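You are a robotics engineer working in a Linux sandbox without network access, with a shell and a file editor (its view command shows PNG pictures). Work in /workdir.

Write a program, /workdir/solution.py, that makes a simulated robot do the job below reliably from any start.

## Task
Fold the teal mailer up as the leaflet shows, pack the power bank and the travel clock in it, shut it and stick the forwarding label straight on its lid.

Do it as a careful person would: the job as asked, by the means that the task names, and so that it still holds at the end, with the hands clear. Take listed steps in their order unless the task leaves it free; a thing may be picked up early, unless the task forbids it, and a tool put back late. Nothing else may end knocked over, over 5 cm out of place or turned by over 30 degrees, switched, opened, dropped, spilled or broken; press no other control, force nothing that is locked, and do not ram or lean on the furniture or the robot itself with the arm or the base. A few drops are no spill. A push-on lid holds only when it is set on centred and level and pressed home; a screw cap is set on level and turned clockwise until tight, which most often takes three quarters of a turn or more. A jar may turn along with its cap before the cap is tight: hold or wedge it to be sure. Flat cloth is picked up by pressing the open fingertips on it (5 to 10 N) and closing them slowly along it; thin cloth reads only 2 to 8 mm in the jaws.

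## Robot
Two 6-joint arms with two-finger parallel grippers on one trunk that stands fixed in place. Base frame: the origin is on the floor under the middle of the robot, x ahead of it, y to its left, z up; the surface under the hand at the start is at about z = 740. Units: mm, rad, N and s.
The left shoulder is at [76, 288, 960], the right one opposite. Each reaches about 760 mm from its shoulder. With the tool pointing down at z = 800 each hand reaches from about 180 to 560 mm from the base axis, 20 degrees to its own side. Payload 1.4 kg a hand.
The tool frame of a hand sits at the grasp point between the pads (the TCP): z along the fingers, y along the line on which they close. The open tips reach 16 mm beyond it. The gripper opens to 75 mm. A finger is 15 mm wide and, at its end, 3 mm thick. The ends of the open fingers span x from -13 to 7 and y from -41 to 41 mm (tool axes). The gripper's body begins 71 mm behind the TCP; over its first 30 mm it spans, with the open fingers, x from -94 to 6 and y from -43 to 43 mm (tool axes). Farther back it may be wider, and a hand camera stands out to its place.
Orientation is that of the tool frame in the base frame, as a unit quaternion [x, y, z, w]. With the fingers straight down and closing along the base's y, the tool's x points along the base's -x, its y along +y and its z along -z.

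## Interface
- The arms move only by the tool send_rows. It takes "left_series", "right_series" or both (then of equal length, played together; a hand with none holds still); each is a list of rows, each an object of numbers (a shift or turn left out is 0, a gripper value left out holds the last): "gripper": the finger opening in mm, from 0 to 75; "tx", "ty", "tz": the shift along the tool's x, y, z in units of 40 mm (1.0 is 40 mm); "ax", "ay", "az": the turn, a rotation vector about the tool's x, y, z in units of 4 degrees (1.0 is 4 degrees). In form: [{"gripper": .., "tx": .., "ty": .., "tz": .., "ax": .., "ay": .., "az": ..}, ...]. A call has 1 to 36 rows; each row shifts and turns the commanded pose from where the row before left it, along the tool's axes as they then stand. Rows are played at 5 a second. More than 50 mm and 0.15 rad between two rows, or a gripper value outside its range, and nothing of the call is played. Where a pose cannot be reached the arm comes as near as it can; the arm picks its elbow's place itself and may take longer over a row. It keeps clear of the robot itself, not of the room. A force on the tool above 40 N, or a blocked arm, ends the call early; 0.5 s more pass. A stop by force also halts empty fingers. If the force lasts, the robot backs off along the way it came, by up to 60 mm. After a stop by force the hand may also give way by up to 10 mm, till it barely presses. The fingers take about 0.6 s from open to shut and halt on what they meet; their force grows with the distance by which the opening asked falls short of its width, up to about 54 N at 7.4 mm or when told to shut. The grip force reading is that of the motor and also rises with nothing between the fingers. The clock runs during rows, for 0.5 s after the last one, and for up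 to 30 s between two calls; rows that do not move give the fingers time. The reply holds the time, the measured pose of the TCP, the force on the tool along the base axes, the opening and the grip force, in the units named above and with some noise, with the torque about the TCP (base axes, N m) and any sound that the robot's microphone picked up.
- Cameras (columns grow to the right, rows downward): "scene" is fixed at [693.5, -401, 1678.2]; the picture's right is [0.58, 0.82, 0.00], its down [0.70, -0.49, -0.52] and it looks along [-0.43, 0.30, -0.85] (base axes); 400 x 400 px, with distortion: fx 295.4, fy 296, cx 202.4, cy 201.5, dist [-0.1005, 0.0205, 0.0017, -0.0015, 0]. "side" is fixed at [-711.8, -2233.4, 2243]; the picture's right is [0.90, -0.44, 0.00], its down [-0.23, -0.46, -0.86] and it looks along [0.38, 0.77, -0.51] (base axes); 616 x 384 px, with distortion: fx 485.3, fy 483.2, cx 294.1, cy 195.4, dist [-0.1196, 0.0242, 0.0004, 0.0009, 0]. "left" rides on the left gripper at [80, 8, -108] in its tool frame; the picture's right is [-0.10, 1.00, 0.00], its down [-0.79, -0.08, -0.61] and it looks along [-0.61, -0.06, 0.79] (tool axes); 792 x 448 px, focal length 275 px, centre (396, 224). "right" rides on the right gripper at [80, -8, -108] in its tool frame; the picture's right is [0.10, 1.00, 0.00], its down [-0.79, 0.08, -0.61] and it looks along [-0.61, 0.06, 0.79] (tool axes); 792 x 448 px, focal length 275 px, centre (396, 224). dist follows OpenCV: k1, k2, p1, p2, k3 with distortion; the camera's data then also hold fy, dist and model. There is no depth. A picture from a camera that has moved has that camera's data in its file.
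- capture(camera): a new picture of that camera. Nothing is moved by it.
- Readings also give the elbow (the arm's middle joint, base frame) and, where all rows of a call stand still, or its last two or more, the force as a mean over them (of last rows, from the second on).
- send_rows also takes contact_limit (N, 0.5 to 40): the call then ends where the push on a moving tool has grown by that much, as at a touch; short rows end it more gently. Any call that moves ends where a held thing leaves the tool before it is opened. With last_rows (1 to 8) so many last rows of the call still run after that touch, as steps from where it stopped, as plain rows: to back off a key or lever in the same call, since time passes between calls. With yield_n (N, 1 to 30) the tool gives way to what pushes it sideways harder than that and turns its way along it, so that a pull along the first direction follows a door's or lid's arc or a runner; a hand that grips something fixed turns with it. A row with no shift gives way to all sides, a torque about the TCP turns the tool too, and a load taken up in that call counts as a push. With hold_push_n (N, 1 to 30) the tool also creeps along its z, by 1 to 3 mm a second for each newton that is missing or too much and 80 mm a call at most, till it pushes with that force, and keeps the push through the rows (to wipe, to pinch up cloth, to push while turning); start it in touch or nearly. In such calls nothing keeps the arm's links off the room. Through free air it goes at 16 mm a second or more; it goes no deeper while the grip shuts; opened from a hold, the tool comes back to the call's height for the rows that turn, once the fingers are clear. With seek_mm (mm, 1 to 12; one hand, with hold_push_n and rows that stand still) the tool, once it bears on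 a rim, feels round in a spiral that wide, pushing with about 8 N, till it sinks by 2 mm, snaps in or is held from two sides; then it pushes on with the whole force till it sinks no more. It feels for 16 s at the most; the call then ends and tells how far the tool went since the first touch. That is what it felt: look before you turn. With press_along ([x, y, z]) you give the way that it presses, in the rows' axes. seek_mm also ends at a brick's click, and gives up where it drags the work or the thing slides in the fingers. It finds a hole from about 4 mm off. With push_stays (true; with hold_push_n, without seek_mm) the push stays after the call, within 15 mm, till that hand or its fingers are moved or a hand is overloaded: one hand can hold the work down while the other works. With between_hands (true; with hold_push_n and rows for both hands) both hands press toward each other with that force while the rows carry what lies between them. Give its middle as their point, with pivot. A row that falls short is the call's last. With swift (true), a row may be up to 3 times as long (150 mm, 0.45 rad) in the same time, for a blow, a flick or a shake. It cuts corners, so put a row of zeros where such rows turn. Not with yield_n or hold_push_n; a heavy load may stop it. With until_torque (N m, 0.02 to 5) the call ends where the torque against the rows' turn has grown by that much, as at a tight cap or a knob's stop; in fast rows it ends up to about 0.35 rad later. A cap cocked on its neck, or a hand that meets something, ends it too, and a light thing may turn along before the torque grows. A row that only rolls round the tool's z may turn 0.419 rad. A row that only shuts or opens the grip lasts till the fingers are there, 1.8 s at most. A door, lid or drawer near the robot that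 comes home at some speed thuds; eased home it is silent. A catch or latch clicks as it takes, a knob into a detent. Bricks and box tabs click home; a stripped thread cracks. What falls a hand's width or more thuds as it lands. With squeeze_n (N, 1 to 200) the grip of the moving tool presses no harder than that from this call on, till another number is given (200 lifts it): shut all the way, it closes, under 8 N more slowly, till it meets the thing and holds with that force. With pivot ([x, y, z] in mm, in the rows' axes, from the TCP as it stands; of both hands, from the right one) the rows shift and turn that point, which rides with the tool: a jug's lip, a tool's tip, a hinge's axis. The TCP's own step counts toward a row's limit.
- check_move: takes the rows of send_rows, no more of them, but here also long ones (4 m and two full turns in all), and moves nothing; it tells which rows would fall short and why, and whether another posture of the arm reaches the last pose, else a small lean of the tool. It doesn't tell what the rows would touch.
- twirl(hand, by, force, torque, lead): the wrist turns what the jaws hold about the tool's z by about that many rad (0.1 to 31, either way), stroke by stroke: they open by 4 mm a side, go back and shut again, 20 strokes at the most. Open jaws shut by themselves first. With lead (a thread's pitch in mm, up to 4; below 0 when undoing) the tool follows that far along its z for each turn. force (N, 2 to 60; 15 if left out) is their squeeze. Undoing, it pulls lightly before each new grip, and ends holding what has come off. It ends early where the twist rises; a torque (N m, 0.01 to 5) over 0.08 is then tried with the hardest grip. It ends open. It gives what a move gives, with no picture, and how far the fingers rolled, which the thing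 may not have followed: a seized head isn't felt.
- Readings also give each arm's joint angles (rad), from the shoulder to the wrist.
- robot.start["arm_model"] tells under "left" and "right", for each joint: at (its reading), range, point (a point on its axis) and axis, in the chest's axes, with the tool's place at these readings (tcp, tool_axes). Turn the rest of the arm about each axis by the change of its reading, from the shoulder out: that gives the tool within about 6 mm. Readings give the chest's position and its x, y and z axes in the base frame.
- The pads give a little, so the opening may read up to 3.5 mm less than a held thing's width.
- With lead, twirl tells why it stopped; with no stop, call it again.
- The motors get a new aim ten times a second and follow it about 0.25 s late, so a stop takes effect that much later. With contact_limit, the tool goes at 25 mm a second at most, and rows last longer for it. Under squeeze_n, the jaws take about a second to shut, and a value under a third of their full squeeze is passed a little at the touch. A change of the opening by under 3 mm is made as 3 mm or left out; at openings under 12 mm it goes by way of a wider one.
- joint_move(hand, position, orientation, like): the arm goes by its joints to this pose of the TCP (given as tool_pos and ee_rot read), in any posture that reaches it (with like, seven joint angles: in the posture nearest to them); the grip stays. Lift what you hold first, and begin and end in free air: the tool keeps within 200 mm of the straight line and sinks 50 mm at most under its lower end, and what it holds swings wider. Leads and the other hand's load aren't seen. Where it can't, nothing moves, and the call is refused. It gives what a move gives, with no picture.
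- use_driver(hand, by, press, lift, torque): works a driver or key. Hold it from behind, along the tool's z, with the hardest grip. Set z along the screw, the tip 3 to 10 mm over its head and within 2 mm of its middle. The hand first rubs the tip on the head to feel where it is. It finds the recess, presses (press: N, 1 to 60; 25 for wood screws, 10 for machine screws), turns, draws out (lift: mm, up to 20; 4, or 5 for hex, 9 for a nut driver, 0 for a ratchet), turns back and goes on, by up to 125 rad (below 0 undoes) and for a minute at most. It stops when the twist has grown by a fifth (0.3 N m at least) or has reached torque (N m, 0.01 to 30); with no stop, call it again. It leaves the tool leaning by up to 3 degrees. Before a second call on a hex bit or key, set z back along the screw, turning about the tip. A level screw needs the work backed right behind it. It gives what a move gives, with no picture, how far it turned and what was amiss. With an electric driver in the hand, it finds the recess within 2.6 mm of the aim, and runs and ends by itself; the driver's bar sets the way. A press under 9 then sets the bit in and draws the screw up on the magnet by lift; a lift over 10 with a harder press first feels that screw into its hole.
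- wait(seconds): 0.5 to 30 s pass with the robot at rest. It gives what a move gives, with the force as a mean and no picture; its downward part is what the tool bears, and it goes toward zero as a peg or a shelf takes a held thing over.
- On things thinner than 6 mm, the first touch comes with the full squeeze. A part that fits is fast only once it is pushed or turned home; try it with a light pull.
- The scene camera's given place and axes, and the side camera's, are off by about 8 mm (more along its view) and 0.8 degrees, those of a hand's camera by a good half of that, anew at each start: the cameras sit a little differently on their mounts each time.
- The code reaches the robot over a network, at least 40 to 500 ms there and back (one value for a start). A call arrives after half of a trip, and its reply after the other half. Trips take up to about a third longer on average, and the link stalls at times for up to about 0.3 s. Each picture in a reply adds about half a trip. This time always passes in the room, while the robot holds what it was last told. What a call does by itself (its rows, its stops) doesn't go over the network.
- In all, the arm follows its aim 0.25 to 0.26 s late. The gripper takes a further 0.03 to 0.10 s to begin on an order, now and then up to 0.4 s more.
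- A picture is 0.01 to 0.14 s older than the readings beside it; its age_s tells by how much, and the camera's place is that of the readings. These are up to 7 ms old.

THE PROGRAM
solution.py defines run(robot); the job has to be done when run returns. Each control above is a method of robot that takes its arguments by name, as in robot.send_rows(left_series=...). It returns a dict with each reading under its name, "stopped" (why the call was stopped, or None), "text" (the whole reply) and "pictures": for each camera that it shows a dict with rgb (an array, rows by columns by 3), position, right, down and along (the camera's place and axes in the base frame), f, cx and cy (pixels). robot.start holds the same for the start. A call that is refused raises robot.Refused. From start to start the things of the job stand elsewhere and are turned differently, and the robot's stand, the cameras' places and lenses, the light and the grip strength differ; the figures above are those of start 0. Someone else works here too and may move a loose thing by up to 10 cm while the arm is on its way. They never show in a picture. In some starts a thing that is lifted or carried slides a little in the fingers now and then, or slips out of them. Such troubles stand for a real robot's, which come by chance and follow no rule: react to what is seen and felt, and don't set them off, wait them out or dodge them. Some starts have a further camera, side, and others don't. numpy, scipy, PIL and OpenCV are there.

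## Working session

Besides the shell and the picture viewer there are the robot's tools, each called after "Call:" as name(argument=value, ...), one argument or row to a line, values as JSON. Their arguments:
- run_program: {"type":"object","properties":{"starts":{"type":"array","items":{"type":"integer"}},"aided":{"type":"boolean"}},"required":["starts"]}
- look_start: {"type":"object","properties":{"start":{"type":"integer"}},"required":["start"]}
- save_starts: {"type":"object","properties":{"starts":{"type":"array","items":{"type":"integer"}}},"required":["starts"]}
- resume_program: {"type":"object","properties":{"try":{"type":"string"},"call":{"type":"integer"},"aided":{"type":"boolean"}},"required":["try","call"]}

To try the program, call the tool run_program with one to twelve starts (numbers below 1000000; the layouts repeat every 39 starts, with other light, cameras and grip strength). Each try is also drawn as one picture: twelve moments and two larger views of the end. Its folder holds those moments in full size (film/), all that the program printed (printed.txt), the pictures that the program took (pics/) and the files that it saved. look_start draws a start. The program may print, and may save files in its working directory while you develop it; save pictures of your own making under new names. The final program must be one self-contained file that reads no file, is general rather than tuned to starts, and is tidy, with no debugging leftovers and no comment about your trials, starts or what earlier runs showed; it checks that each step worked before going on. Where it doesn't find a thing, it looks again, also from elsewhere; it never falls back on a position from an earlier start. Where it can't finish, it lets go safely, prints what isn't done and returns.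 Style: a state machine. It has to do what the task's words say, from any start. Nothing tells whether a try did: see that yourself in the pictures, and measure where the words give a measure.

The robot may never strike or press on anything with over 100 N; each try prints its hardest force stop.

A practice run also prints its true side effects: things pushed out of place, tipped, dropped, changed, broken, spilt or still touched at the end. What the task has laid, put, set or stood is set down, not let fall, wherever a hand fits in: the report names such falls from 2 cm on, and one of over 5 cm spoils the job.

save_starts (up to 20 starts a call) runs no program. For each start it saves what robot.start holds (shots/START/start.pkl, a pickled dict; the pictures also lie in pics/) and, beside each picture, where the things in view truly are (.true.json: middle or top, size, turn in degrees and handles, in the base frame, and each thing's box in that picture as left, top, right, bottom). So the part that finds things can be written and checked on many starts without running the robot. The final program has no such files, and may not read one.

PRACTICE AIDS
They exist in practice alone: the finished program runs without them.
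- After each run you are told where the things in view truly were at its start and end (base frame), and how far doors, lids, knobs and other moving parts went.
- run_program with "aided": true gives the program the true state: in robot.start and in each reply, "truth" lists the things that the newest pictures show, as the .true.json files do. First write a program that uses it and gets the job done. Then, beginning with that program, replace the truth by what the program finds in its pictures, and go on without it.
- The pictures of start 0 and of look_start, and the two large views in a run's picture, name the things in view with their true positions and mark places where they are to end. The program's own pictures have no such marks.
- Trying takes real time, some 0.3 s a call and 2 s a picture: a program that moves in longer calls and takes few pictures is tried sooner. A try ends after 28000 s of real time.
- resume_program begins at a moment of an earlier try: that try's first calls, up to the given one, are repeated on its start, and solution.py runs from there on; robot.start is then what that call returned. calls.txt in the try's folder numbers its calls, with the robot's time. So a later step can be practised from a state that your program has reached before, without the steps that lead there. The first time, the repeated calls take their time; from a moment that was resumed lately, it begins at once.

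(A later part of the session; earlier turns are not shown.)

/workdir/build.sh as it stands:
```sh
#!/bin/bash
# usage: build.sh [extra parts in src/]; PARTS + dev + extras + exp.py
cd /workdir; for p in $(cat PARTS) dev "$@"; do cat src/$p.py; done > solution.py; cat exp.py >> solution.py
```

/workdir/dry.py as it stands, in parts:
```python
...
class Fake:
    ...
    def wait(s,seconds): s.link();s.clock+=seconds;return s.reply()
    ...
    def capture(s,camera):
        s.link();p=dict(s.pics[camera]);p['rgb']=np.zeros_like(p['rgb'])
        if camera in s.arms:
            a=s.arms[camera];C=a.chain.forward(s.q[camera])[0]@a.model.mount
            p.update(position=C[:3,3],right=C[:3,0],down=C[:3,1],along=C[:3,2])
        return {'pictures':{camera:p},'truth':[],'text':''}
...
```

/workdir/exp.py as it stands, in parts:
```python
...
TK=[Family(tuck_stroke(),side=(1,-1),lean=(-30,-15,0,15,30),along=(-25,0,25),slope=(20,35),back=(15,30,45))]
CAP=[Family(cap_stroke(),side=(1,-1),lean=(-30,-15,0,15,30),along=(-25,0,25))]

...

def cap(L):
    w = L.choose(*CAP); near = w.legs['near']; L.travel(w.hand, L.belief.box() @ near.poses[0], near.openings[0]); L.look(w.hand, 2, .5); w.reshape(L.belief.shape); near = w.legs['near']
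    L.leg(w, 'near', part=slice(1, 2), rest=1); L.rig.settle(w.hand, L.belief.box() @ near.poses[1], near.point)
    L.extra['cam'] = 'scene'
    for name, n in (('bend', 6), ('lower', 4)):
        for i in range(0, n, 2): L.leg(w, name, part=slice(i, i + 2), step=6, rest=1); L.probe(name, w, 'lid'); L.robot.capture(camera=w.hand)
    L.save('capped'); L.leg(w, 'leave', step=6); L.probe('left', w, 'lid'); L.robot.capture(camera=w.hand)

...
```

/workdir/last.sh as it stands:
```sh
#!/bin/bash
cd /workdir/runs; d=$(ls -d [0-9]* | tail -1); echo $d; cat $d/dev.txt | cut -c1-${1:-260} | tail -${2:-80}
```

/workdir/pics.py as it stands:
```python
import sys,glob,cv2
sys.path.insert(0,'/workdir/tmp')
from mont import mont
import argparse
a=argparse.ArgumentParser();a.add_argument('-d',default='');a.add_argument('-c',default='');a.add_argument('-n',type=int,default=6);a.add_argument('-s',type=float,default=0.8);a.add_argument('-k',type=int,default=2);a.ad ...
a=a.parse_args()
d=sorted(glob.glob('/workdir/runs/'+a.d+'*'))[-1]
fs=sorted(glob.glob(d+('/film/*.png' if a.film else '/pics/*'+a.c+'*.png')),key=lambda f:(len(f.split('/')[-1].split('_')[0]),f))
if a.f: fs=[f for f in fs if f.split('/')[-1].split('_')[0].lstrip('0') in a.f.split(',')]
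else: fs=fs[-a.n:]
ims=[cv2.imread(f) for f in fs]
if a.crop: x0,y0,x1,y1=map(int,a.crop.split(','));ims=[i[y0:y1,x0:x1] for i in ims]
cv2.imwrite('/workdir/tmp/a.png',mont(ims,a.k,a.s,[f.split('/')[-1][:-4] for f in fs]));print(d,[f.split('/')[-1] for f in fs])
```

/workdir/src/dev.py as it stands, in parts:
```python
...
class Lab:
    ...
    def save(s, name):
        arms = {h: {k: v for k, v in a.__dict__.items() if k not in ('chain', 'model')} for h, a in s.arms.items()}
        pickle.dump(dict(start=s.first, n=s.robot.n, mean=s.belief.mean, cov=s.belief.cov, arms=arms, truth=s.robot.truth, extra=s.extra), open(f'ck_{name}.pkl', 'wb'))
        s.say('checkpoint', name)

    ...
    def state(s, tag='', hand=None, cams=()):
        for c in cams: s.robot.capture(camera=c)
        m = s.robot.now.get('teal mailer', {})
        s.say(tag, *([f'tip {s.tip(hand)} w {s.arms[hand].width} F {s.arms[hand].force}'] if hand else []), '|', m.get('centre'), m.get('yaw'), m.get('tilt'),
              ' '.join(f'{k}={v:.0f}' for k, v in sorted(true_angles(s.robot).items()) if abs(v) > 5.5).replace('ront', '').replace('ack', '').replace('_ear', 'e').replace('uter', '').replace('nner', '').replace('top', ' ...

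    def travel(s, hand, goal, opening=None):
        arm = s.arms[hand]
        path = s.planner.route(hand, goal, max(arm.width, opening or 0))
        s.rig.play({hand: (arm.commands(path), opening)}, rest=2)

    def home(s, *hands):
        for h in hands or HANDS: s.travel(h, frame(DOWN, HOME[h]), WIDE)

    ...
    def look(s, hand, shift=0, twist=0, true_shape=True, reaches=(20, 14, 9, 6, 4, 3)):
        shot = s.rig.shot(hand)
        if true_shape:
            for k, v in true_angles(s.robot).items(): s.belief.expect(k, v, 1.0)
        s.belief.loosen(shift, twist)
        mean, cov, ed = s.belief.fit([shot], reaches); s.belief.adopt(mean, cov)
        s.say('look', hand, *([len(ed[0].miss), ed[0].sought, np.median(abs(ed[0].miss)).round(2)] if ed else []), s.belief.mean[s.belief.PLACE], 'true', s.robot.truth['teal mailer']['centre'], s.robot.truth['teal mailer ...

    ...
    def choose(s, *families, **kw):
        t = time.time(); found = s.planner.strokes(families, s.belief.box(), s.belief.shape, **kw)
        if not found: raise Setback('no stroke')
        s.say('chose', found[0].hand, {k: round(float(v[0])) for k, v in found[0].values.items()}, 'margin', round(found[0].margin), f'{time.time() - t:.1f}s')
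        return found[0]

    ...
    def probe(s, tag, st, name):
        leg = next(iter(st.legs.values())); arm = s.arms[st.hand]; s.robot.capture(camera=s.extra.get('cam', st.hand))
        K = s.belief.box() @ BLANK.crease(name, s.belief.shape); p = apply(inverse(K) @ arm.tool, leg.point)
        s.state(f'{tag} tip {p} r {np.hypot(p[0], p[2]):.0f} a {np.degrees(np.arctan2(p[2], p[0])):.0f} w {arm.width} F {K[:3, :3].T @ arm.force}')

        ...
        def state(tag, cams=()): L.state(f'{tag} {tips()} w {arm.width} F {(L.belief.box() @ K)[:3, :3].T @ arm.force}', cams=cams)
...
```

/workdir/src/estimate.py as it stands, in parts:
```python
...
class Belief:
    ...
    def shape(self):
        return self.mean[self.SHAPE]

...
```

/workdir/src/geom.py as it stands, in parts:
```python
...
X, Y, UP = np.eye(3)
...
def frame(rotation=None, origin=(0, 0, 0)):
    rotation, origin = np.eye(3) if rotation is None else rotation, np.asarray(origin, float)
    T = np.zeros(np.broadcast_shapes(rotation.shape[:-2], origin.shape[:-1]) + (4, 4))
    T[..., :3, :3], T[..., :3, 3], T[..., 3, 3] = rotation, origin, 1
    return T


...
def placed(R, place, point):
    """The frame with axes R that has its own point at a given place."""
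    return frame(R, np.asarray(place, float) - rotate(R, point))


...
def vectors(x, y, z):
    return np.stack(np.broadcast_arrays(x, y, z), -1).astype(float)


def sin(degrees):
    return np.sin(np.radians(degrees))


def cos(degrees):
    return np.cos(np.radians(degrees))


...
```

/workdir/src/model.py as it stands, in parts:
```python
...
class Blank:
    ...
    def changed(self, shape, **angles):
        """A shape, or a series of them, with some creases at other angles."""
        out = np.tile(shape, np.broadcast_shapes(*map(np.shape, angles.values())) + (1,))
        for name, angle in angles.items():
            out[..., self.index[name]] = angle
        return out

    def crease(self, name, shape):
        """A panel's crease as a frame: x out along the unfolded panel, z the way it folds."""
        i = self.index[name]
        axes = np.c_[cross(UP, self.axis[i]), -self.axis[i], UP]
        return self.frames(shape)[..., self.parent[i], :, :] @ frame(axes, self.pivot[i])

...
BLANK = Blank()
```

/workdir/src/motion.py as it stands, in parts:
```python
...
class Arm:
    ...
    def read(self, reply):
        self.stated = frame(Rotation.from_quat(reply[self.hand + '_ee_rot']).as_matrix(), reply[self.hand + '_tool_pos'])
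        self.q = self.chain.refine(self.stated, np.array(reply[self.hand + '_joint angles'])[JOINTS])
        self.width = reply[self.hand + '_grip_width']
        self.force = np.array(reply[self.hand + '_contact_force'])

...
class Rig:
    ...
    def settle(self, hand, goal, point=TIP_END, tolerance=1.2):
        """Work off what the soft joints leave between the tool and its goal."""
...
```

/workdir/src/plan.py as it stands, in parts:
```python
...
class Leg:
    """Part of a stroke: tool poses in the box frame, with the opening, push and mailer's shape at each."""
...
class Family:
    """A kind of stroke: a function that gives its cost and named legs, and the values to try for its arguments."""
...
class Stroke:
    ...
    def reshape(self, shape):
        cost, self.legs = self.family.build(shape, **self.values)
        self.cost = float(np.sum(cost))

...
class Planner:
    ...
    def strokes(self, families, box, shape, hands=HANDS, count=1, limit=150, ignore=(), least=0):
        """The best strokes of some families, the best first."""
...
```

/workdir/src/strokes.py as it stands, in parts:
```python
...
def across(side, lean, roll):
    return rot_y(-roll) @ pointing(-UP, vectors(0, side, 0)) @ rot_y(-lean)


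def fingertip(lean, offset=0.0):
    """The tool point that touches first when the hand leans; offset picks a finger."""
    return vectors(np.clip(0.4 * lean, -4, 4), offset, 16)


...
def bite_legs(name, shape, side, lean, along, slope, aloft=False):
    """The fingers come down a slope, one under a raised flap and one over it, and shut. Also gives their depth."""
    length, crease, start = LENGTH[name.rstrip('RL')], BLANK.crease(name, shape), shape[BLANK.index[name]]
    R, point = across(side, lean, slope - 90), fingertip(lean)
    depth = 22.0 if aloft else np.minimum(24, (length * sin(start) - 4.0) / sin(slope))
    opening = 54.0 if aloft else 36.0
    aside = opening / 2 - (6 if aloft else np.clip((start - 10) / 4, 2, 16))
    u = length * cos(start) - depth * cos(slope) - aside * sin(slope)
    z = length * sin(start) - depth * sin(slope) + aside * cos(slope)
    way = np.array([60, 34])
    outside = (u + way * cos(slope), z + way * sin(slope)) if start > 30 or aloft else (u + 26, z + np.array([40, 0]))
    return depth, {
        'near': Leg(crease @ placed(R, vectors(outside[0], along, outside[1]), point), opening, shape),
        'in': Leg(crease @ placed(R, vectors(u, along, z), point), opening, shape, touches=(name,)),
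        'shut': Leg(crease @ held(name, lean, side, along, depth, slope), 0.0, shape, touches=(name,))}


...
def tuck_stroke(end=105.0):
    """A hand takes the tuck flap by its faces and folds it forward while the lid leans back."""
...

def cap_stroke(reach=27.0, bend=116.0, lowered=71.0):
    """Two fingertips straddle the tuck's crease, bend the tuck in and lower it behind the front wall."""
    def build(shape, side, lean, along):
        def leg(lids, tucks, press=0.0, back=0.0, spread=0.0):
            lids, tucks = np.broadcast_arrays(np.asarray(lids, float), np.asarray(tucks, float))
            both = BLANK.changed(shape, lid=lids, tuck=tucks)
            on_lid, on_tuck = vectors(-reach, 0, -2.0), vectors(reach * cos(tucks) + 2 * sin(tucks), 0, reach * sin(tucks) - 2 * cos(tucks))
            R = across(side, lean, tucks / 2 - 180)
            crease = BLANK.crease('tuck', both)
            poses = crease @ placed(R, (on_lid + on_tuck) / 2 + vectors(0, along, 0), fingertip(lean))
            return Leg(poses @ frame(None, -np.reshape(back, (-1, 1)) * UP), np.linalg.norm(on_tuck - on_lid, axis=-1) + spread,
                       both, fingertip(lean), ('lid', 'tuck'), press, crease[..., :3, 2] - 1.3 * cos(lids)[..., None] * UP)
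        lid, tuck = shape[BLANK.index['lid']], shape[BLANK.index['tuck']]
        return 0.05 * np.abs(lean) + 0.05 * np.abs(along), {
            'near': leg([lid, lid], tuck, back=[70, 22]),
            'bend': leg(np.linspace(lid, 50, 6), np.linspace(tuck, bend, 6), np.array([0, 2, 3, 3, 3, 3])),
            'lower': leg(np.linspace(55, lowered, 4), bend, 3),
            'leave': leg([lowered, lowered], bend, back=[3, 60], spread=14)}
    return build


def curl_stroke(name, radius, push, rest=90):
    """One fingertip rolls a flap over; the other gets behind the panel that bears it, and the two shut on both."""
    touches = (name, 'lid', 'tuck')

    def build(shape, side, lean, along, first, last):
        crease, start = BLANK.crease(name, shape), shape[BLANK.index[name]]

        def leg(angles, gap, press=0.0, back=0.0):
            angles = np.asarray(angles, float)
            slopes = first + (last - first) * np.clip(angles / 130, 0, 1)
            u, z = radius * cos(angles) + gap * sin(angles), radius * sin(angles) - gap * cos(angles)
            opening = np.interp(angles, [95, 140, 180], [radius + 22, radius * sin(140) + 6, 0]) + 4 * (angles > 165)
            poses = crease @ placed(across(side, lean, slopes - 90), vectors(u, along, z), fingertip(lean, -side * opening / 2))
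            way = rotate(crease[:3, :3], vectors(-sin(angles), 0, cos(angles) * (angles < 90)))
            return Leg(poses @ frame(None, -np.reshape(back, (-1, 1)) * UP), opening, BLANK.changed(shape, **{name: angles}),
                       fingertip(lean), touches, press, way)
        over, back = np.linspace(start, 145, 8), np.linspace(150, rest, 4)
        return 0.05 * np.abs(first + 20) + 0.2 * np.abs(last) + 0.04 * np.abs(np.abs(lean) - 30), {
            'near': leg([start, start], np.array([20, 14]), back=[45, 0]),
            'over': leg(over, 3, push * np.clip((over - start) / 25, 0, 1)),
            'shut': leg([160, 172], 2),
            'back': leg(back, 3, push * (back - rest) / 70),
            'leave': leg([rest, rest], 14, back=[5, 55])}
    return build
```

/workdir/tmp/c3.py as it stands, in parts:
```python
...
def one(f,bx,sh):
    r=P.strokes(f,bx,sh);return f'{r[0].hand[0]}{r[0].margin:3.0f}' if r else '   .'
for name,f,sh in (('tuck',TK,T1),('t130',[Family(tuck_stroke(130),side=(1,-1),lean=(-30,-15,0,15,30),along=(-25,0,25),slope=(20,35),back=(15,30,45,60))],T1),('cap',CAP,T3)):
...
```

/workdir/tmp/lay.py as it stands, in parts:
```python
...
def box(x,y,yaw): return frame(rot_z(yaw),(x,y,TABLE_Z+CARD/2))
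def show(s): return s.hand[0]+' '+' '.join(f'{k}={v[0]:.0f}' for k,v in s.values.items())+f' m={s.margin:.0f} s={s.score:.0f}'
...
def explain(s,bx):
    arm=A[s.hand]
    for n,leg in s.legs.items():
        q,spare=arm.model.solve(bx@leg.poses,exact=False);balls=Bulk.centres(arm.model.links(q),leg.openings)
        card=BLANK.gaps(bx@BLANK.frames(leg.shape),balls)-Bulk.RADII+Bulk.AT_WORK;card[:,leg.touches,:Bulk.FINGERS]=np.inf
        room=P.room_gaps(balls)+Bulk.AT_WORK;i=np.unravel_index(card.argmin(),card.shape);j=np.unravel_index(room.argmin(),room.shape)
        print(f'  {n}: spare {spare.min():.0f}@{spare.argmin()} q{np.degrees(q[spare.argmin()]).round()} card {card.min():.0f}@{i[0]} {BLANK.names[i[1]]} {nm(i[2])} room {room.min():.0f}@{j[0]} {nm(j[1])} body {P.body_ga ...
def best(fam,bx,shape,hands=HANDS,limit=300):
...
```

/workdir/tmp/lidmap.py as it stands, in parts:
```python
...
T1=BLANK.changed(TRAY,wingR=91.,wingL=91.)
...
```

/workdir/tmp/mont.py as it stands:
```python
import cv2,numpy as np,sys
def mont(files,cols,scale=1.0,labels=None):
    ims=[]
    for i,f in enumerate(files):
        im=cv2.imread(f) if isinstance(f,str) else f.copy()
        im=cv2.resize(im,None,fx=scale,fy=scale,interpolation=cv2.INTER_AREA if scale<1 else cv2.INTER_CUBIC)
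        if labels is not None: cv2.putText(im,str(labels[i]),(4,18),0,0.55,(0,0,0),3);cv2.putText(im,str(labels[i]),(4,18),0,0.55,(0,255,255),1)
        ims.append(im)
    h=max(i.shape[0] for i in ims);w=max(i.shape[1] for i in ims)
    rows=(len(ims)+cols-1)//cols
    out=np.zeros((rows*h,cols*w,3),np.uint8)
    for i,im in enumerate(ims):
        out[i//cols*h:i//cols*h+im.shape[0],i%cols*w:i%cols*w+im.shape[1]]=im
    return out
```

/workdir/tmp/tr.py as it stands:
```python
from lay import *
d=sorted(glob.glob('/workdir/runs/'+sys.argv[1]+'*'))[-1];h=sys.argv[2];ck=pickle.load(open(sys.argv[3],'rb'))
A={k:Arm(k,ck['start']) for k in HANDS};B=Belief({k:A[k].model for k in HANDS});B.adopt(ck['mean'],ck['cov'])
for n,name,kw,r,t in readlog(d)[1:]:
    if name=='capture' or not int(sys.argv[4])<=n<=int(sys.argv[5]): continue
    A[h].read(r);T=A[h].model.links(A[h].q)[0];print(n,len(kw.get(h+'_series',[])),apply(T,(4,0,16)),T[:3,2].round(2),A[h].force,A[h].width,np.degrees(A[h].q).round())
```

```bash
cd /workdir; cat > brief.sh <<'E'
#!/bin/bash
/workdir/last.sh 240 ${1:-60} | sed 's/ i[LR]=[0-9]*//g; s/ o[LR]=[0-9]*//g; s/ t[LR]=[0-9]*//g; s/ [fb]e[LR]=[0-9]*//g'; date
E
chmod +x brief.sh; ./brief.sh | grep -v look
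```

```text
078_start34
694 carry right {'side': array([1.]), 'lean': array([15.]), 'along': array([-40.])} 6.1608716070338545
703 clamped tip [-45.2 -55.2  38.3] w 2.9 F [-0.1  0.1 -0.2] | [432.0, -2.0, 742.0] -72.0 0 b=90 f=91 wingL=91
706 shifted tip [-45.7 -55.8  38.7] w 2.9 F [-6.1 -6.6  0.5] | [425.0, -2.0, 741.0] -148.0 0 b=90 f=90 wingL=91
712 chose left {'side': 1, 'lean': 0, 'along': -25, 'slope': 20, 'back': 30} margin 18 0.1s
720 in tip [ 43.5 -23.7   4.4] r 44 a 6 w 54.1 F [ 4.9  0.7 -0. ] | [425.0, -2.0, 742.0] -148.0 1 b=89 f=90 wingL=91 wingR=92
722 shut tip [ 55.3 -23.2  -6.9] r 56 a -7 w 0.0 F [ 3.9 -0.5  1.6] | [425.0, -2.0, 741.0] -148.0 0 b=89 wingL=91 wingR=92
724 over tip [-40.4 -26.9  -8.7] r 41 a -168 w 0.0 F [ 3.4 -0.5 -1.2] | [426.0, -7.0, 741.0] -145.0 0 b=89 wingL=91 wingR=81
725  | [426.0, -7.0, 741.0] -145.0 0 b=89 wingL=91 wingR=81
727 back tip [ 17.9 -25.7   9. ] r 20 a 27 w 0.0 F [-3.5 -0.   0.5] | [426.0, -7.0, 741.0] -145.0 0 b=89 f=90 wingL=91 wingR=81
731 tucked | [426.0, -7.0, 741.0] -145.0 0 b=89 f=90 wingL=91 wingR=81
732 free | [426.0, -7.0, 741.0] -145.0 0 b=89 f=90 wingR=81
732 checkpoint tuck
Traceback (most recent call last):
  File "solution.py", line 1642, in run
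    try: trial(robot)
  File "solution.py", line 1741, in trial
    L.home(L.carry(420, 0, -148, leans=(0, 15, 30))); tuck(L); cap(L)
  File "solution.py", line 1732, in cap
  File "solution.py", line 1512, in choose
    if not found: raise Setback('no stroke')
<run_path>.Setback: no stroke

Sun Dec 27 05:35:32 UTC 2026
```

```bash
cd /workdir; ./brief.sh | grep look; python3 pics.py -d 078 -c left -n 6 -s 0.6 -k 3; cd tmp; python3 tr.py 078 left ../runs/078_start34/ck_tuck.pkl 712 727
```

```text
696 look right 88 146 0.28 [428.1   0.2 741.4   0.    0.  -72.2] true [430.0, -3.0, 741.0] -72.0
711 look right 142 172 0.43 [ 422.    -2.   741.4   -0.    -0.  -148.5] true [425.0, -2.0, 741.0] -148.0
714 look left 143 149 0.35 [ 424.2   -0.6  741.4   -0.    -0.  -148.2] true [425.0, -2.0, 741.0] -148.0
731 look left 164 192 0.36 [ 422.8   -6.2  741.4   -0.    -0.  -145.3] true [426.0, -7.0, 741.0] -145.0
    w = L.choose(*CAP); near = w.legs['near']; L.travel(w.hand, L.belief.box() @ near.poses[0], near.openings[0]); L.look(w.hand, 2, .5); w.reshape(L.belief.shape); near = w.legs['near']
/workdir/runs/078_start34 ['793_left.png', '799_left.png', '801_left.png', '803_left.png', '806_left.png', '810_left.png']
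712 0 [227.4 331.5 946.1] [ 0.  0. -1.] [ 0.6 -0.3 -0.3] 75.0 [ -9. -11. 118.  73.  89.  -6.]
713 32 [419.5 -37.1 998.6] [ 0.2 -0.3 -0.9] [-5.1  5.5 -3.6] 54.1 [ 46.  30.  61.  69.  83. -99.]
715 4 [423.7 -40.2 972.2] [ 0.2 -0.3 -0.9] [-0.1  1.   1.2] 54.1 [ 46.  30.  66.  64.  84. -98.]
716 3 [424.4 -38.2 968.7] [ 0.2 -0.3 -0.9] [ 4.8 -5.4  2.5] 54.1 [ 45.  30.  67.  63.  83. -98.]
717 3 [423.9 -40.1 972.2] [ 0.2 -0.3 -0.9] [-0.5 -0.4 -3.6] 54.1 [ 46.  30.  67.  64.  84. -98.]
718 3 [423.9 -40.  972.9] [ 0.2 -0.3 -0.9] [ 0.   0.  -3.1] 54.1 [ 46.  30.  67.  64.  83. -98.]
719 7 [434.9 -56.6 957. ] [ 0.2 -0.3 -0.9] [0.6 0.3 4.9] 54.1 [ 46.  31.  70.  56.  84. -98.]
721 4 [443.  -64.3 969. ] [ 0.2 -0.3 -0.9] [-1.3  1.1  3.9] 0.0 [ 46.  31.  68.  55.  84. -98.]
723 15 [439.3 -68.3 873. ] [ 0.5 -0.8 -0.3] [ 0.2 -1.3  3.4] 0.0 [ 44.  31. 132. -53.  75. -90.]
726 14 [432.5 -52.4 933.2] [ 0.4 -0.7 -0.6] [-0.3  0.4 -3.5] 0.0 [ 44.  14. 121.  -9.  77. -95.]
```

View /workdir/tmp/a.png

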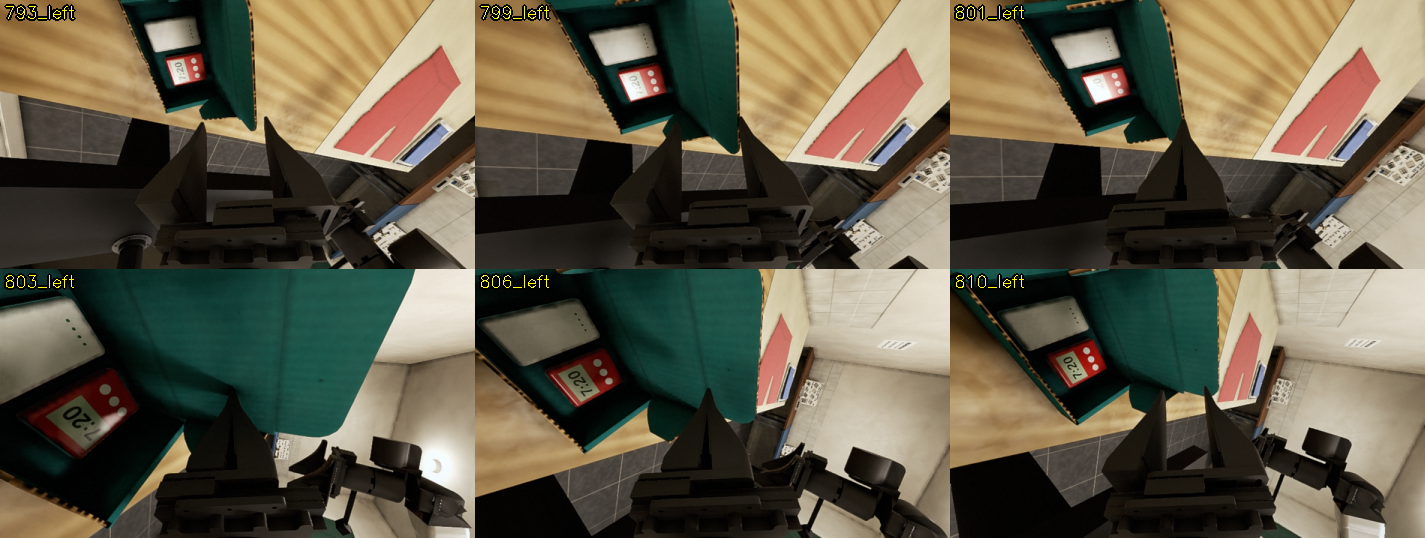

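```bash
cd /workdir; python3 - <<'E'
s=open('src/strokes.py').read()
s=s.replace("aside = opening / 2 - (6 if aloft else","aside = opening / 2 - (28 if name == 'tuck' else 6 if aloft else")
open('src/strokes.py','w').write(s)
s=open('exp.py').read()
s=s.replace("CAP=[Family(cap_stroke(),side=(1,-1),lean=(-30,-15,0,15,30),along=(-25,0,25))]","CAP=[Family(cap_stroke(),side=(1,-1),lean=(-40,-30,-15,0,15,30,40),along=(-25,0,25))]")
open('exp.py','w').write(s)
E
cd tmp; cat > c4.py <<'E'
from lidmap import *
CAP=[Family(cap_stroke(),side=(1,-1),lean=(-40,-30,-15,0,15,30,40),along=(-25,0,25))]
for sh in (BLANK.changed(T1,tuck=62.),BLANK.changed(T1,tuck=55.,lid=-8.),BLANK.changed(T1,tuck=-1.)):
  s=best(CAP[0],box(423,-6,-145),sh);print(show(s));explain(s,box(423,-6,-145))
E
python3 c4.py
```

```text
r side=-1 lean=30 along=0 m=19 s=12
  near: spare 19@0 q[ 5. 39. 78. 55. 27. -8.] card 68@1 wingR fin room 168@1 fin body 212
  bend: spare 21@0 q[13. 40. 86. 32. 29.  9.] card 44@5 tuck palm room 122@5 tip body 118
  lower: spare 38@3 q[ 58.  44.  86.  30. 134.   5.] card 26@3 front tip room 86@3 tip body 80
  leave: spare 37@1 q[ 64.  39.  85.  42. 135.  12.] card 23@0 front tip room 77@1 cam body 65
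r side=-1 lean=30 along=0 m=9 s=7
  near: spare 9@0 q[  1.  52.  66.  71.  17. -19.] card 70@1 wingR fin room 153@1 fin body 218
  bend: spare 10@0 q[ 9. 46. 82. 34. 18.  9.] card 44@5 tuck palm room 122@5 tip body 118
  lower: spare 38@3 q[ 58.  44.  86.  30. 134.   5.] card 26@3 front tip room 86@3 tip body 80
  leave: spare 37@1 q[ 64.  39.  85.  42. 135.  12.] card 23@0 front tip room 77@1 cam body 65
r side=-1 lean=40 along=25 m=-9 s=-12
  near: spare -2@0 q[  1.  53. 107. -74.   6.  94.] card 71@1 lid cam room 125@0 palm body 201
  bend: spare 6@0 q[  9.  54. 104. -70.  14.  92.] card 34@5 lid cam room 122@5 tip body 121
  lower: spare 38@3 q[ 58.  42.  96.   9. 134.  -6.] card 24@3 front tip room 85@3 tip body 95
  leave: spare 36@1 q[ 63.  34.  99.  18. 136.   1.] card 19@0 front tip room 73@1 cam body 61
```

```bash
cd /workdir
./build.sh; python3 dry.py 34
```

```text
714 chose left {'side': 1, 'lean': 0, 'along': -25, 'slope': 35, 'back': 30} margin 21 0.0s
734 chose right {'side': -1, 'lean': 30, 'along': 0} margin 18 0.0s
dry done, clock 92
```

Call:
resume_program(
  try="077_start34",
  call=694,
  aided=true,
)

```text
start 34: the program ran to its end; ended at 1478 s after 58 calls; force stops 0; side effects: none; picture: runs/079_start34/film.png
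truly, at the start (base frame, mm): teal mailer middle [417.0, -26.0, 741.0], turned -120.0 degrees; power bank middle [588.0, -297.0, 748.0], turned -177.0 degrees; teal mailer inside top [420.0, -28.0, 743.0], turned -120.0 degrees; travel clock middle [507.0, -442.0, 749.0], turned -10.0 degrees; forwarding label middle [557.0, 295.0, 815.0], turned -127.0 degrees; teal mailer right inner wall middle [323.0, -190.0, 741.0], turned to 0.0 degrees (shut 90.0, open 0.0); teal mailer right wall top middle [340.0, -161.0, 741.0], turned to -0.0 degrees (shut 90.0, open 0.0); teal mailer right outer wall middle [357.0, -130.0, 741.0], turned to -0.0 degrees (shut 90.0, open 0.0); teal mailer right front ear middle [287.0, -78.0, 741.0], turned to -0.0 degrees (shut 90.0, open 0.0); teal mailer front wall middle [341.0, 17.0, 741.0], turned to 0.0 degrees (shut 90.0, open 0.0); teal mailer right back ear middle [437.0, -165.0, 741.0], turned to -0.0 degrees (shut 90.0, open 0.0); teal mailer left front ear middle [396.0, 112.0, 741.0], turned to -0.0 degrees (shut 90.0, open 0.0); teal mailer left outer wall middle [477.0, 78.0, 741.0], turned to -0.0 degrees (shut 90.0, open 0.0); teal mailer back wall middle [493.0, -70.0, 741.0], turned to -0.0 degrees (shut 90.0, open 0.0); teal mailer right lid wing middle [519.0, -200.0, 741.0], turned to 0.0 degrees (shut 90.0, open 0.0); teal mailer left wall top middle [494.0, 108.0, 741.0], turned to -0.0 degrees (shut 90.0, open 0.0)
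truly, at the end (base frame, mm): teal mailer middle [455.0, -48.0, 741.0], turned -148.0 degrees; power bank middle [487.0, -38.0, 751.0], turned 32.0 degrees; teal mailer inside top [457.0, -51.0, 743.0], turned -148.0 degrees; travel clock middle [425.0, -58.0, 752.0], turned 32.0 degrees; forwarding label middle [557.0, 295.0, 815.0], turned -127.0 degrees; teal mailer tuck flap middle [423.0, 3.0, 867.0], turned to 45.1 degrees (shut 90.0, open 0.0); teal mailer right lid wing middle [388.0, -86.0, 819.0], turned to 91.9 degrees (shut 90.0, open 0.0); teal mailer front wall middle [425.0, 0.0, 773.0], turned to 90.6 degrees (shut 90.0, open 0.0); teal mailer lid middle [461.0, -58.0, 838.0], turned to 51.6 degrees (shut 90.0, open 0.0); teal mailer right wall top middle [382.0, -93.0, 804.0], turned to 92.4 degrees (shut 90.0, open 0.0); teal mailer right inner wall middle [386.0, -91.0, 773.0], turned to 87.0 degrees (shut 90.0, open 0.0); teal mailer right outer wall middle [380.0, -95.0, 773.0], turned to 89.6 degrees (shut 90.0, open 0.0); teal mailer left lid wing middle [518.0, -5.0, 819.0], turned to 90.9 degrees (shut 90.0, open 0.0); teal mailer left wall top middle [527.0, -2.0, 805.0], turned to 84.1 degrees (shut 90.0, open 0.0); teal mailer left inner wall middle [523.0, -4.0, 774.0], turned to 95.2 degrees (shut 90.0, open 0.0); teal mailer back wall middle [484.0, -95.0, 773.0], turned to 91.2 degrees (shut 90.0, open 0.0)
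truly, parts that move: teal mailer right inner wall turns from 90 (shut) to 0 (open) degrees: 0 at the start, 0 to 87 on the way, 87 at the end; teal mailer right wall top turns from 90 (shut) to 0 (open) degrees: -0 at the start, -0 to 92.6 on the way, 92.4 at the end; teal mailer right outer wall turns from 90 (shut) to 0 (open) degrees: -0 at the start, -0 to 89.6 on the way, 89.6 at the end; teal mailer right front ear turns from 90 (shut) to 0 (open) degrees: -0 at the start, -0 to 89.5 on the way, 89.5 at the end; teal mailer front wall turns from 90 (shut) to 0 (open) degrees: 0 at the start, 0 to 90.9 on the way, 90.6 at the end; teal mailer right back ear turns from 90 (shut) to 0 (open) degrees: -0 at the start, -0 to 89.5 on the way, 89.5 at the end; teal mailer left front ear turns from 90 (shut) to 0 (open) degrees: -0 at the start, -0 to 89.5 on the way, 89.5 at the end; teal mailer left outer wall turns from 90 (shut) to 0 (open) degrees: -0 at the start, -0 to 89.6 on the way, 89.6 at the end
```

```bash
cd /workdir; ./brief.sh | grep -v look
```

```text
079_start34
694 carry right {'side': array([1.]), 'lean': array([15.]), 'along': array([-40.])} 6.1608716070338545
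701 clamped tip [-44.8 -56.4  37.8] w 2.9 F [ 0.1 -0.6  0.2] | [432.0, -2.0, 742.0] -72.0 0 b=90 f=91 wingL=91
703 shifted tip [-44.3 -56.3  37.9] w 2.9 F [-6.3 -7.   0.6] | [425.0, -2.0, 741.0] -147.0 0 b=90 f=90 wingL=91
709 chose left {'side': 1, 'lean': 0, 'along': -25, 'slope': 35, 'back': 30} margin 21 0.1s
716 in tip [ 36.4 -23.8  -9.4] r 38 a -14 w 54.1 F [-1.3 -0.4  5.1] | [425.0, -2.0, 741.0] -147.0 0 b=90 wingL=91 wingR=92
718 shut tip [ 29.9 -26.2  16.7] r 34 a 29 w 2.1 F [ 1.3  0.7 -6.7] | [445.0, -37.0, 743.0] -146.0 2 b=91 f=90 lid=13 tuck=20 wingL=91 wingR=92
720 over tip [  4.1 -27.  -23.7] r 24 a -80 w 2.1 F [5.3 0.5 0.5] | [445.0, -38.0, 749.0] -146.0 8 b=89 f=90 tuck=84 wingL=91 wingR=92
721  | [445.0, -38.0, 749.0] -146.0 8 b=89 f=90 tuck=84 wingL=91 wingR=92
723 back tip [ 20.1 -26.4   8.7] r 22 a 23 w 2.1 F [-0.1  0.   0.2] | [444.0, -37.0, 741.0] -146.0 0 b=91 f=90 lid=7 tuck=48 wingL=91 wingR=92
727 tucked | [444.0, -37.0, 741.0] -146.0 0 b=91 f=90 tuck=45 wingL=91 wingR=92
728 free | [444.0, -37.0, 741.0] -146.0 0 b=91 f=90 tuck=45 wingL=91 wingR=92
728 checkpoint tuck
728 chose right {'side': -1, 'lean': 30, 'along': 0} margin 14 0.0s
736 bend tip [93.  -3.9 44.7] r 103 a 26 w 48.2 F [ 2.6  5.2 -3.1] | [442.0, -34.0, 741.0] -147.0 0 b=91 f=90 lid=19 tuck=52 wingL=91 wingR=92
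739 bend tip [63.7 -5.5 83.1] r 105 a 53 w 42.4 F [ 0.9  6.5 -0.3] | [441.0, -34.0, 741.0] -147.0 0 b=91 f=90 lid=49 tuck=49 wingL=91 wingR=92
742 bend tip [ 33.1  -9.4 106.4] r 111 a 73 w 31.4 F [ 1.2 -5.5 -0.5] | [441.0, -36.0, 741.0] -146.0 0 b=91 f=90 lid=70 tuck=50 wingL=91 wingR=92
745 lower tip [ 15.1 -10.1 106.2] r 107 a 82 w 31.2 F [ 1.8 -5.3 -1.1] | [447.0, -42.0, 741.0] -146.0 0 f=90 lid=79 tuck=49 wingL=91 wingR=92
748 lower tip [  0.  -11.4 106.6] r 107 a 90 w 31.2 F [ 2.5 -5.4 -0.9] | [450.0, -44.0, 741.0] -147.0 0 f=91 lid=86 tuck=50 wingL=91 wingR=92
749 checkpoint capped
751 left tip [ 52.9 -31.9 126.3] r 137 a 67 w 46.2 F [-2.4  1.1  0.5] | [455.0, -48.0, 741.0] -148.0 0 f=91 lid=52 tuck=45 wingL=91 wingR=92
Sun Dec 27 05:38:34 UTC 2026
```

```bash
cd /workdir
python3 - <<'E'
s=open('src/strokes.py').read()
i=s.index('def cap_stroke');j=s.index('def curl_stroke')
s=s[:i]+s[j:]+'''

def close_stroke(bend=116.0, most=168.0):
    """One finger curls the tuck in and the other lowers the lid, till the tuck is behind the front wall; then it presses."""
    def build(shape, side, lean, along, pitch):
        def leg(lids, tucks, pitches, opening, place, finger, press=0.0, way=-UP, back=0.0):
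            lids, tucks = np.broadcast_arrays(np.asarray(lids, float), np.asarray(tucks, float))
            both, opening = BLANK.changed(shape, lid=lids, tuck=tucks), np.asarray(opening, float)
            poses = BLANK.crease('tuck', both) @ placed(across(side, lean, -90 - np.asarray(pitches)), vectors(place[0], along, place[1]),
                                                        fingertip(lean, finger * side * opening / 2))
            return Leg(poses @ frame(None, -np.reshape(back, (-1, 1)) * UP), opening, both, fingertip(lean), ('lid', 'tuck'), press, way)

        def on_tuck(lids, tucks, pitches=0.0, gap=2.0, radius=36.0, **rest):
            tucks = np.asarray(tucks, float)
            u, z = radius * cos(tucks) + gap * sin(tucks), radius * sin(tucks) - gap * cos(tucks)
            opening = np.where(u > -10, radius + 16, (z + 2) / cos(pitches))
            return leg(lids, tucks, pitches, opening, (u, z), -1, **rest)

        def on_lid(lids, pitches, opening, **rest):
            return leg(lids, 90.0, pitches, opening, (-30.0, -2.0), 1, **rest)
        lid, tuck = shape[BLANK.index['lid']], shape[BLANK.index['tuck']]
        over = np.linspace(tuck, 145, 7)
        return 0.05 * np.abs(lean) + 0.05 * np.abs(along) + 0.1 * np.abs(pitch - 30), {
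            'near': on_tuck(lid, [tuck, tuck], gap=np.array([14, 10]), radius=40.0, back=[50, 0]),
            'over': on_tuck(lid, over, radius=np.linspace(40, 36, 7), press=np.array([0, 5, 5.5, 5.5, 5, 4, 3])),
            'shut': on_tuck(lid, [(145 + most) / 2, most], press=3),
            'swing': on_tuck(np.linspace(lid, 40, 4)[1:], np.full(3, most), press=3),
            'lower': on_tuck([44, 48, 52, 60, 68], [150, 132, bend, bend, bend], pitch * np.array([0.2, 0.6, 1, 1, 1]),
                             radius=np.array([36, 34, 32, 32, 32]), press=2),
            'press': on_lid([68, 73, 82, 91, 91], [pitch + 15, 60, 62, 64, 64], [48, 62, 62, 62, 62], press=np.array([2, 3, 4, 5, 8])),
            'leave': on_lid([90, 90], 64, 62, back=[12, 70])}
    return build
'''
open('src/strokes.py','w').write(s)
E
./build.sh; cd tmp; sed -i '/^CAP=/d' lidmap.py; cat > c5.py <<'E'
from lidmap import *
CS=[Family(close_stroke(),side=(1,-1),lean=(-30,-15,0,15,30),along=(-25,0,25),pitch=(15,30))]
TK=[Family(tuck_stroke(98),side=(1,-1),lean=(-30,-15,0,15,30),along=(-25,0,25),slope=[2],back=(5,12))]
yaws=range(-180,180,15)
def one(f,bx,sh):
    r=P.strokes(f,bx,sh);return f'{r[0].hand[0]}{r[0].margin:3.0f}' if r else '   .'
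sh=BLANK.changed(T1,tuck=50.)
for name,f,s in (('close',CS,sh),('tuck',TK,T1)):
  print(name.ljust(5),' '.join(f'{y:4d}' for y in yaws))
  for x in (300,360,420,480): print(f'{x:5d}',' '.join(one(f,box(x,0,y),s) for y in yaws),flush=True)
s=best(CS[0],box(444,-37,-146),sh);print(show(s));explain(s,box(444,-37,-146))
E
python3 c5.py
```

```text
close -180 -165 -150 -135 -120 -105  -90  -75  -60  -45  -30  -15    0   15   30   45   60   75   90  105  120  135  150  165Traceback (most recent call last):
  File "/workdir/tmp/c5.py", line 10, in <module>
    for x in (300,360,420,480): print(f'{x:5d}',' '.join(one(f,box(x,0,y),s) for y in yaws),flush=True)
                                                ~~~~~~~~^^^^^^^^^^^^^^^^^^^^^^^^^^^^^^^^^^^
  File "/workdir/tmp/c5.py", line 10, in <genexpr>
    for x in (300,360,420,480): print(f'{x:5d}',' '.join(one(f,box(x,0,y),s) for y in yaws),flush=True)
                                                         ~~~^^^^^^^^^^^^^^^^
  File "/workdir/tmp/c5.py", line 6, in one
    r=P.strokes(f,bx,sh);return f'{r[0].hand[0]}{r[0].margin:3.0f}' if r else '   .'
  File "plan.py", line 87, in strokes
  File "plan.py", line 24, in poses
    s=np.zeros(BLANK.count)
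                     ^^^^^^
  File "strokes.py", line 326, in build
  File "strokes.py", line 316, in on_lid
  File "strokes.py", line 305, in leg
ValueError: setting an array element with a sequence. The requested array has an inhomogeneous shape after 1 dimensions. The detected shape was (5,) + inhomogeneous part.
```

```bash
cd /workdir; sed -i 's/\[pitch + 15, 60, 62, 64, 64\]/np.array([45, 60, 62, 64, 64])/' src/strokes.py; ./build.sh; cd tmp; python3 c5.py
```

```text
close -180 -165 -150 -135 -120 -105  -90  -75  -60  -45  -30  -15    0   15   30   45   60   75   90  105  120  135  150  165
  300    .    .    .    . l  1 l  4    . r  4 r  1    .    .    .    . r  9 r 22 r 13 r 16 r 27 l 14 l 28 l 16 l 13 l 21 l  9
  360 l 13 r 12 r 12 r 20 r 17 r 25 l 13 l 25 l 17 l 20 l 12 l 12 r 13 r 25 r 27 r 27 r 27 r 19    . l 19 l 27 l 27 l 27 l 25
  420 l  7 r 16 r 26 r 26 r 18 r 11    . l 11 l 18 l 26 l 26 l 16 r  6 r 14 r 26 r 26 r 16    .    .    . l 17 l 26 l 26 l 15
  480    . r  3 r 16 r 17 r  4    .    .    . l  4 l 17 l 17 l  3    . r  8 r 20 r 15    .    .    .    .    . l 15 l 20 l  8
tuck  -180 -165 -150 -135 -120 -105  -90  -75  -60  -45  -30  -15    0   15   30   45   60   75   90  105  120  135  150  165
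  300    .    .    .    .    .    .    .    .    .    .    .    .    .    .    .    .    .    .    .    .    .    .    .    .
  360 l  3    .    .    .    . r  2 r  3 l  2    .    .    .    . r  3 r  1    .    .    .    .    .    .    .    .    . l  1
  420 l  2 l  3    .    . r  1 r  4 l  2 l  3 l  1    .    . r  3 r  2 r  2    .    .    .    .    .    .    .    .    . l  2
  480    .    .    .    .    .    .    .    .    .    .    .    .    .    .    .    .    .    .    .    .    .    .    .    .
r side=-1 lean=30 along=0 pitch=30 m=26 s=12
  near: spare 34@0 q[25. 20. 76. 54. 85. -8.] card 64@1 tuck palm room 218@1 arm body 238
  over: spare 40@0 q[27. 25. 81. 44. 86. -6.] card 38@6 lid palm room 159@6 tip body 196
  shut: spare 54@0 q[28. 27. 92. 31. 87. -5.] card 31@1 tuck palm room 153@1 tip body 196
  swing: spare 40@2 q[ 49.  35.  95.  24. 132.  -6.] card 31@0 tuck palm room 128@2 tip body 132
  lower: spare 40@4 q[ 53.  41.  92.  24. 132.  -0.] card 26@4 front tip room 86@4 tip body 102
  press: spare 50@3 q[ 52.  42.  95.  19. 122.   4.] card 30@0 front tip room 50@3 tip body 94
  leave: spare 49@1 q[ 57.  31.  97.  30. 123.   9.] card 40@0 front tip room 62@0 tip body 74
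```

```bash
cd /workdir; python3 - <<'E'
s=open('exp.py').read()
s=s.replace("CAP=[Family(cap_stroke(),side=(1,-1),lean=(-40,-30,-15,0,15,30,40),along=(-25,0,25))]","CS=[Family(close_stroke(),side=(1,-1),lean=(-30,-15,0,15,30),along=(-25,0,25),pitch=(15,30))]")
i=s.index('def cap(')
s=s[:i]+'''def close(L):
    w = L.choose(*CS); near = w.legs['near']; L.travel(w.hand, L.belief.box() @ near.poses[0], near.openings[0]); L.look(w.hand, 2, .5); w.reshape(L.belief.shape); near = w.legs['near']
    L.leg(w, 'near', part=slice(1, 2), rest=1); L.rig.settle(w.hand, L.belief.box() @ near.poses[1], near.point)
    L.extra['cam'] = 'scene'
    for name, parts in (('over', (0, 3, 5, 7)), ('shut', (0, 2)), ('swing', (0, 3)), ('lower', (0, 3, 4, 5)), ('press', (0, 2, 4, 5))):
        for i, j in zip(parts, parts[1:]):
            L.leg(w, name, part=slice(i, j), step=6, rest=1, squeeze_n=15 if name in ('shut', 'swing') else 200); L.probe(name, w, 'lid')
        L.robot.capture(camera=w.hand)
        if name in ('swing', 'lower'): L.save(name)
    L.leg(w, 'leave', step=6); L.probe('left', w, 'lid'); L.robot.capture(camera=w.hand); L.robot.wait(seconds=10); L.home(w.hand); L.state('end', cams=['scene']); L.save('closed')

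def trial(robot):
    L = Lab(robot, '/workdir/runs/079_start34/ck_tuck.pkl')
    close(L)
'''
open('exp.py','w').write(s)
E
./build.sh; python3 dry.py 34
```

```text
728 chose right {'side': -1, 'lean': 30, 'along': 0, 'pitch': 30} margin 25 0.0s
dry done, clock 51
```

Call:
resume_program(
  try="079_start34",
  call=728,
  aided=true,
)

```text
start 34: the program ran to its end; ended at 1509 s after 39 calls; force stops 0; side effects: none; picture: runs/080_start34/film.png
truly, at the start (base frame, mm): teal mailer middle [417.0, -26.0, 741.0], turned -120.0 degrees; power bank middle [588.0, -297.0, 748.0], turned -177.0 degrees; teal mailer inside top [420.0, -28.0, 743.0], turned -120.0 degrees; travel clock middle [507.0, -442.0, 749.0], turned -10.0 degrees; forwarding label middle [557.0, 295.0, 815.0], turned -127.0 degrees; teal mailer right inner wall middle [323.0, -190.0, 741.0], turned to 0.0 degrees (shut 90.0, open 0.0); teal mailer right wall top middle [340.0, -161.0, 741.0], turned to -0.0 degrees (shut 90.0, open 0.0); teal mailer right outer wall middle [357.0, -130.0, 741.0], turned to -0.0 degrees (shut 90.0, open 0.0); teal mailer right front ear middle [287.0, -78.0, 741.0], turned to -0.0 degrees (shut 90.0, open 0.0); teal mailer front wall middle [341.0, 17.0, 741.0], turned to 0.0 degrees (shut 90.0, open 0.0); teal mailer right back ear middle [437.0, -165.0, 741.0], turned to -0.0 degrees (shut 90.0, open 0.0); teal mailer left front ear middle [396.0, 112.0, 741.0], turned to -0.0 degrees (shut 90.0, open 0.0); teal mailer left outer wall middle [477.0, 78.0, 741.0], turned to -0.0 degrees (shut 90.0, open 0.0); teal mailer back wall middle [493.0, -70.0, 741.0], turned to -0.0 degrees (shut 90.0, open 0.0); teal mailer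 right lid wing middle [519.0, -200.0, 741.0], turned to 0.0 degrees (shut 90.0, open 0.0); teal mailer left wall top middle [494.0, 108.0, 741.0], turned to -0.0 degrees (shut 90.0, open 0.0)
truly, at the end (base frame, mm): teal mailer middle [437.0, -35.0, 741.0], turned -146.0 degrees; power bank middle [470.0, -25.0, 751.0], turned 34.0 degrees; teal mailer inside top [440.0, -38.0, 743.0], turned -146.0 degrees; travel clock middle [410.0, -47.0, 752.0], turned 34.0 degrees; forwarding label middle [557.0, 295.0, 815.0], turned -127.0 degrees; teal mailer right wall top middle [367.0, -83.0, 804.0], turned to 92.3 degrees (shut 90.0, open 0.0); teal mailer right lid wing middle [372.0, -74.0, 798.0], turned to 91.9 degrees (shut 90.0, open 0.0); teal mailer right outer wall middle [364.0, -85.0, 773.0], turned to 89.6 degrees (shut 90.0, open 0.0); teal mailer right inner wall middle [370.0, -81.0, 773.0], turned to 87.1 degrees (shut 90.0, open 0.0); teal mailer lid middle [439.0, -37.0, 820.0], turned to 72.0 degrees (shut 90.0, open 0.0); teal mailer back wall middle [469.0, -81.0, 773.0], turned to 91.2 degrees (shut 90.0, open 0.0); teal mailer tuck flap middle [408.0, 8.0, 808.0], turned to 102.6 degrees (shut 90.0, open 0.0); teal mailer front wall middle [405.0, 12.0, 773.0], turned to 89.4 degrees (shut 90.0, open 0.0); label feeder middle [596.0, 266.0, 777.0], turned -127.0 degrees; teal mailer left lid wing middle [498.0, 12.0, 798.0], turned to 90.9 degrees (shut 90.0, open 0.0); teal mailer left wall top middle [508.0, 13.0, 805.0], turned to 84.2 degrees (shut 90.0, open 0.0)
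truly, parts that move: teal mailer right inner wall turns from 90 (shut) to 0 (open) degrees: 0 at the start, 0 to 87.1 on the way, 87.1 at the end; teal mailer right wall top turns from 90 (shut) to 0 (open) degrees: -0 at the start, -0 to 92.6 on the way, 92.3 at the end; teal mailer right outer wall turns from 90 (shut) to 0 (open) degrees: -0 at the start, -0 to 89.6 on the way, 89.6 at the end; teal mailer right front ear turns from 90 (shut) to 0 (open) degrees: -0 at the start, -0 to 89.5 on the way, 89.5 at the end; teal mailer front wall turns from 90 (shut) to 0 (open) degrees: 0 at the start, 0 to 90.9 on the way, 89.4 at the end; teal mailer right back ear turns from 90 (shut) to 0 (open) degrees: -0 at the start, -0 to -0 on the way, -0 at the end; teal mailer left front ear turns from 90 (shut) to 0 (open) degrees: -0 at the start, -0 to 89.5 on the way, 89.5 at the end; teal mailer left outer wall turns from 90 (shut) to 0 (open) degrees: -0 at the start, -0 to 89.6 on the way, 89.6 at the end
```

```bash
cd /workdir; ./brief.sh | grep -v look
```

```text
080_start34
728 chose right {'side': -1, 'lean': 30, 'along': 0, 'pitch': 30} margin 25 0.0s
736 over tip [109.3  -4.4  21.8] r 111 a 11 w 54.1 F [ 6.1 -0.5 -0.5] | [444.0, -37.0, 741.0] -146.0 0 b=91 f=90 lid=9 tuck=82 wingL=91 wingR=92
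738 over tip [90.  -4.3 31.5] r 95 a 19 w 37.9 F [ 6.9 -0.3  1.2] | [444.0, -37.0, 741.0] -146.0 0 b=91 f=90 lid=13 tuck=113 wingL=91 wingR=92
740 over tip [81.1 -3.1 21.7] r 84 a 15 w 24.5 F [ 6.8 -1.6  1.1] | [444.0, -37.0, 741.0] -146.0 0 b=91 f=90 lid=7 tuck=139 wingL=91 wingR=92
743 shut tip [76.4 -1.7 11.6] r 77 a 9 w 11.7 F [ 6.4 -0.7  0.3] | [444.0, -37.0, 741.0] -146.0 0 b=91 f=90 tuck=164 wingL=91 wingR=92
746 swing tip [53.7 -0.6 56.1] r 78 a 46 w 11.8 F [ 4.1 -5.4 -1.6] | [445.0, -37.0, 741.0] -146.0 0 b=91 f=90 lid=41 tuck=164 wingL=91 wingR=92
747 checkpoint swing
749 lower tip [44.6 -0.7 73.7] r 86 a 59 w 34.7 F [ 1.7  4.1 -0.5] | [444.0, -37.0, 741.0] -146.0 0 b=91 f=90 lid=46 tuck=127 wingL=91 wingR=92
751 lower tip [33.2 -0.6 78.7] r 85 a 67 w 34.7 F [ 1.9 -3.6 -4.1] | [444.0, -37.0, 741.0] -147.0 0 b=91 f=90 lid=56 tuck=126 wingL=91 wingR=92
753 lower tip [20.9 -1.5 84.4] r 87 a 76 w 34.7 F [ 3.1 -3.9 -2.9] | [443.0, -37.0, 741.0] -146.0 0 f=90 lid=66 tuck=125 wingL=91 wingR=92
754 checkpoint lower
756 press tip [ 11.3  -2.3 100. ] r 101 a 84 w 61.8 F [1.4 6.  1.6] | [443.0, -37.0, 741.0] -146.0 0 f=90 lid=74 tuck=102 wingL=91 wingR=92
758 press tip [-16.8  -5.5 106.2] r 108 a 99 w 61.9 F [ 6.3 -5.5 -3.2] | [438.0, -35.0, 741.0] -146.0 0 f=89 lid=92 tuck=97 wingL=91 wingR=92
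760 press tip [-16.9  -5.3 105.4] r 107 a 99 w 62.1 F [ 5.4 -0.8 -0.6] | [438.0, -35.0, 741.0] -146.0 0 f=89 lid=92 tuck=97 wingL=91 wingR=92
763 left tip [ 35.7 -37.3 134.7] r 139 a 75 w 61.8 F [-1.9  3.7  1.9] | [437.0, -35.0, 741.0] -146.0 0 b=91 f=89 lid=72 tuck=103 wingL=91 wingR=92
767 end | [437.0, -35.0, 741.0] -146.0 0 b=91 f=89 lid=72 tuck=103 wingL=91 wingR=92
767 checkpoint closed
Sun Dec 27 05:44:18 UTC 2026
```

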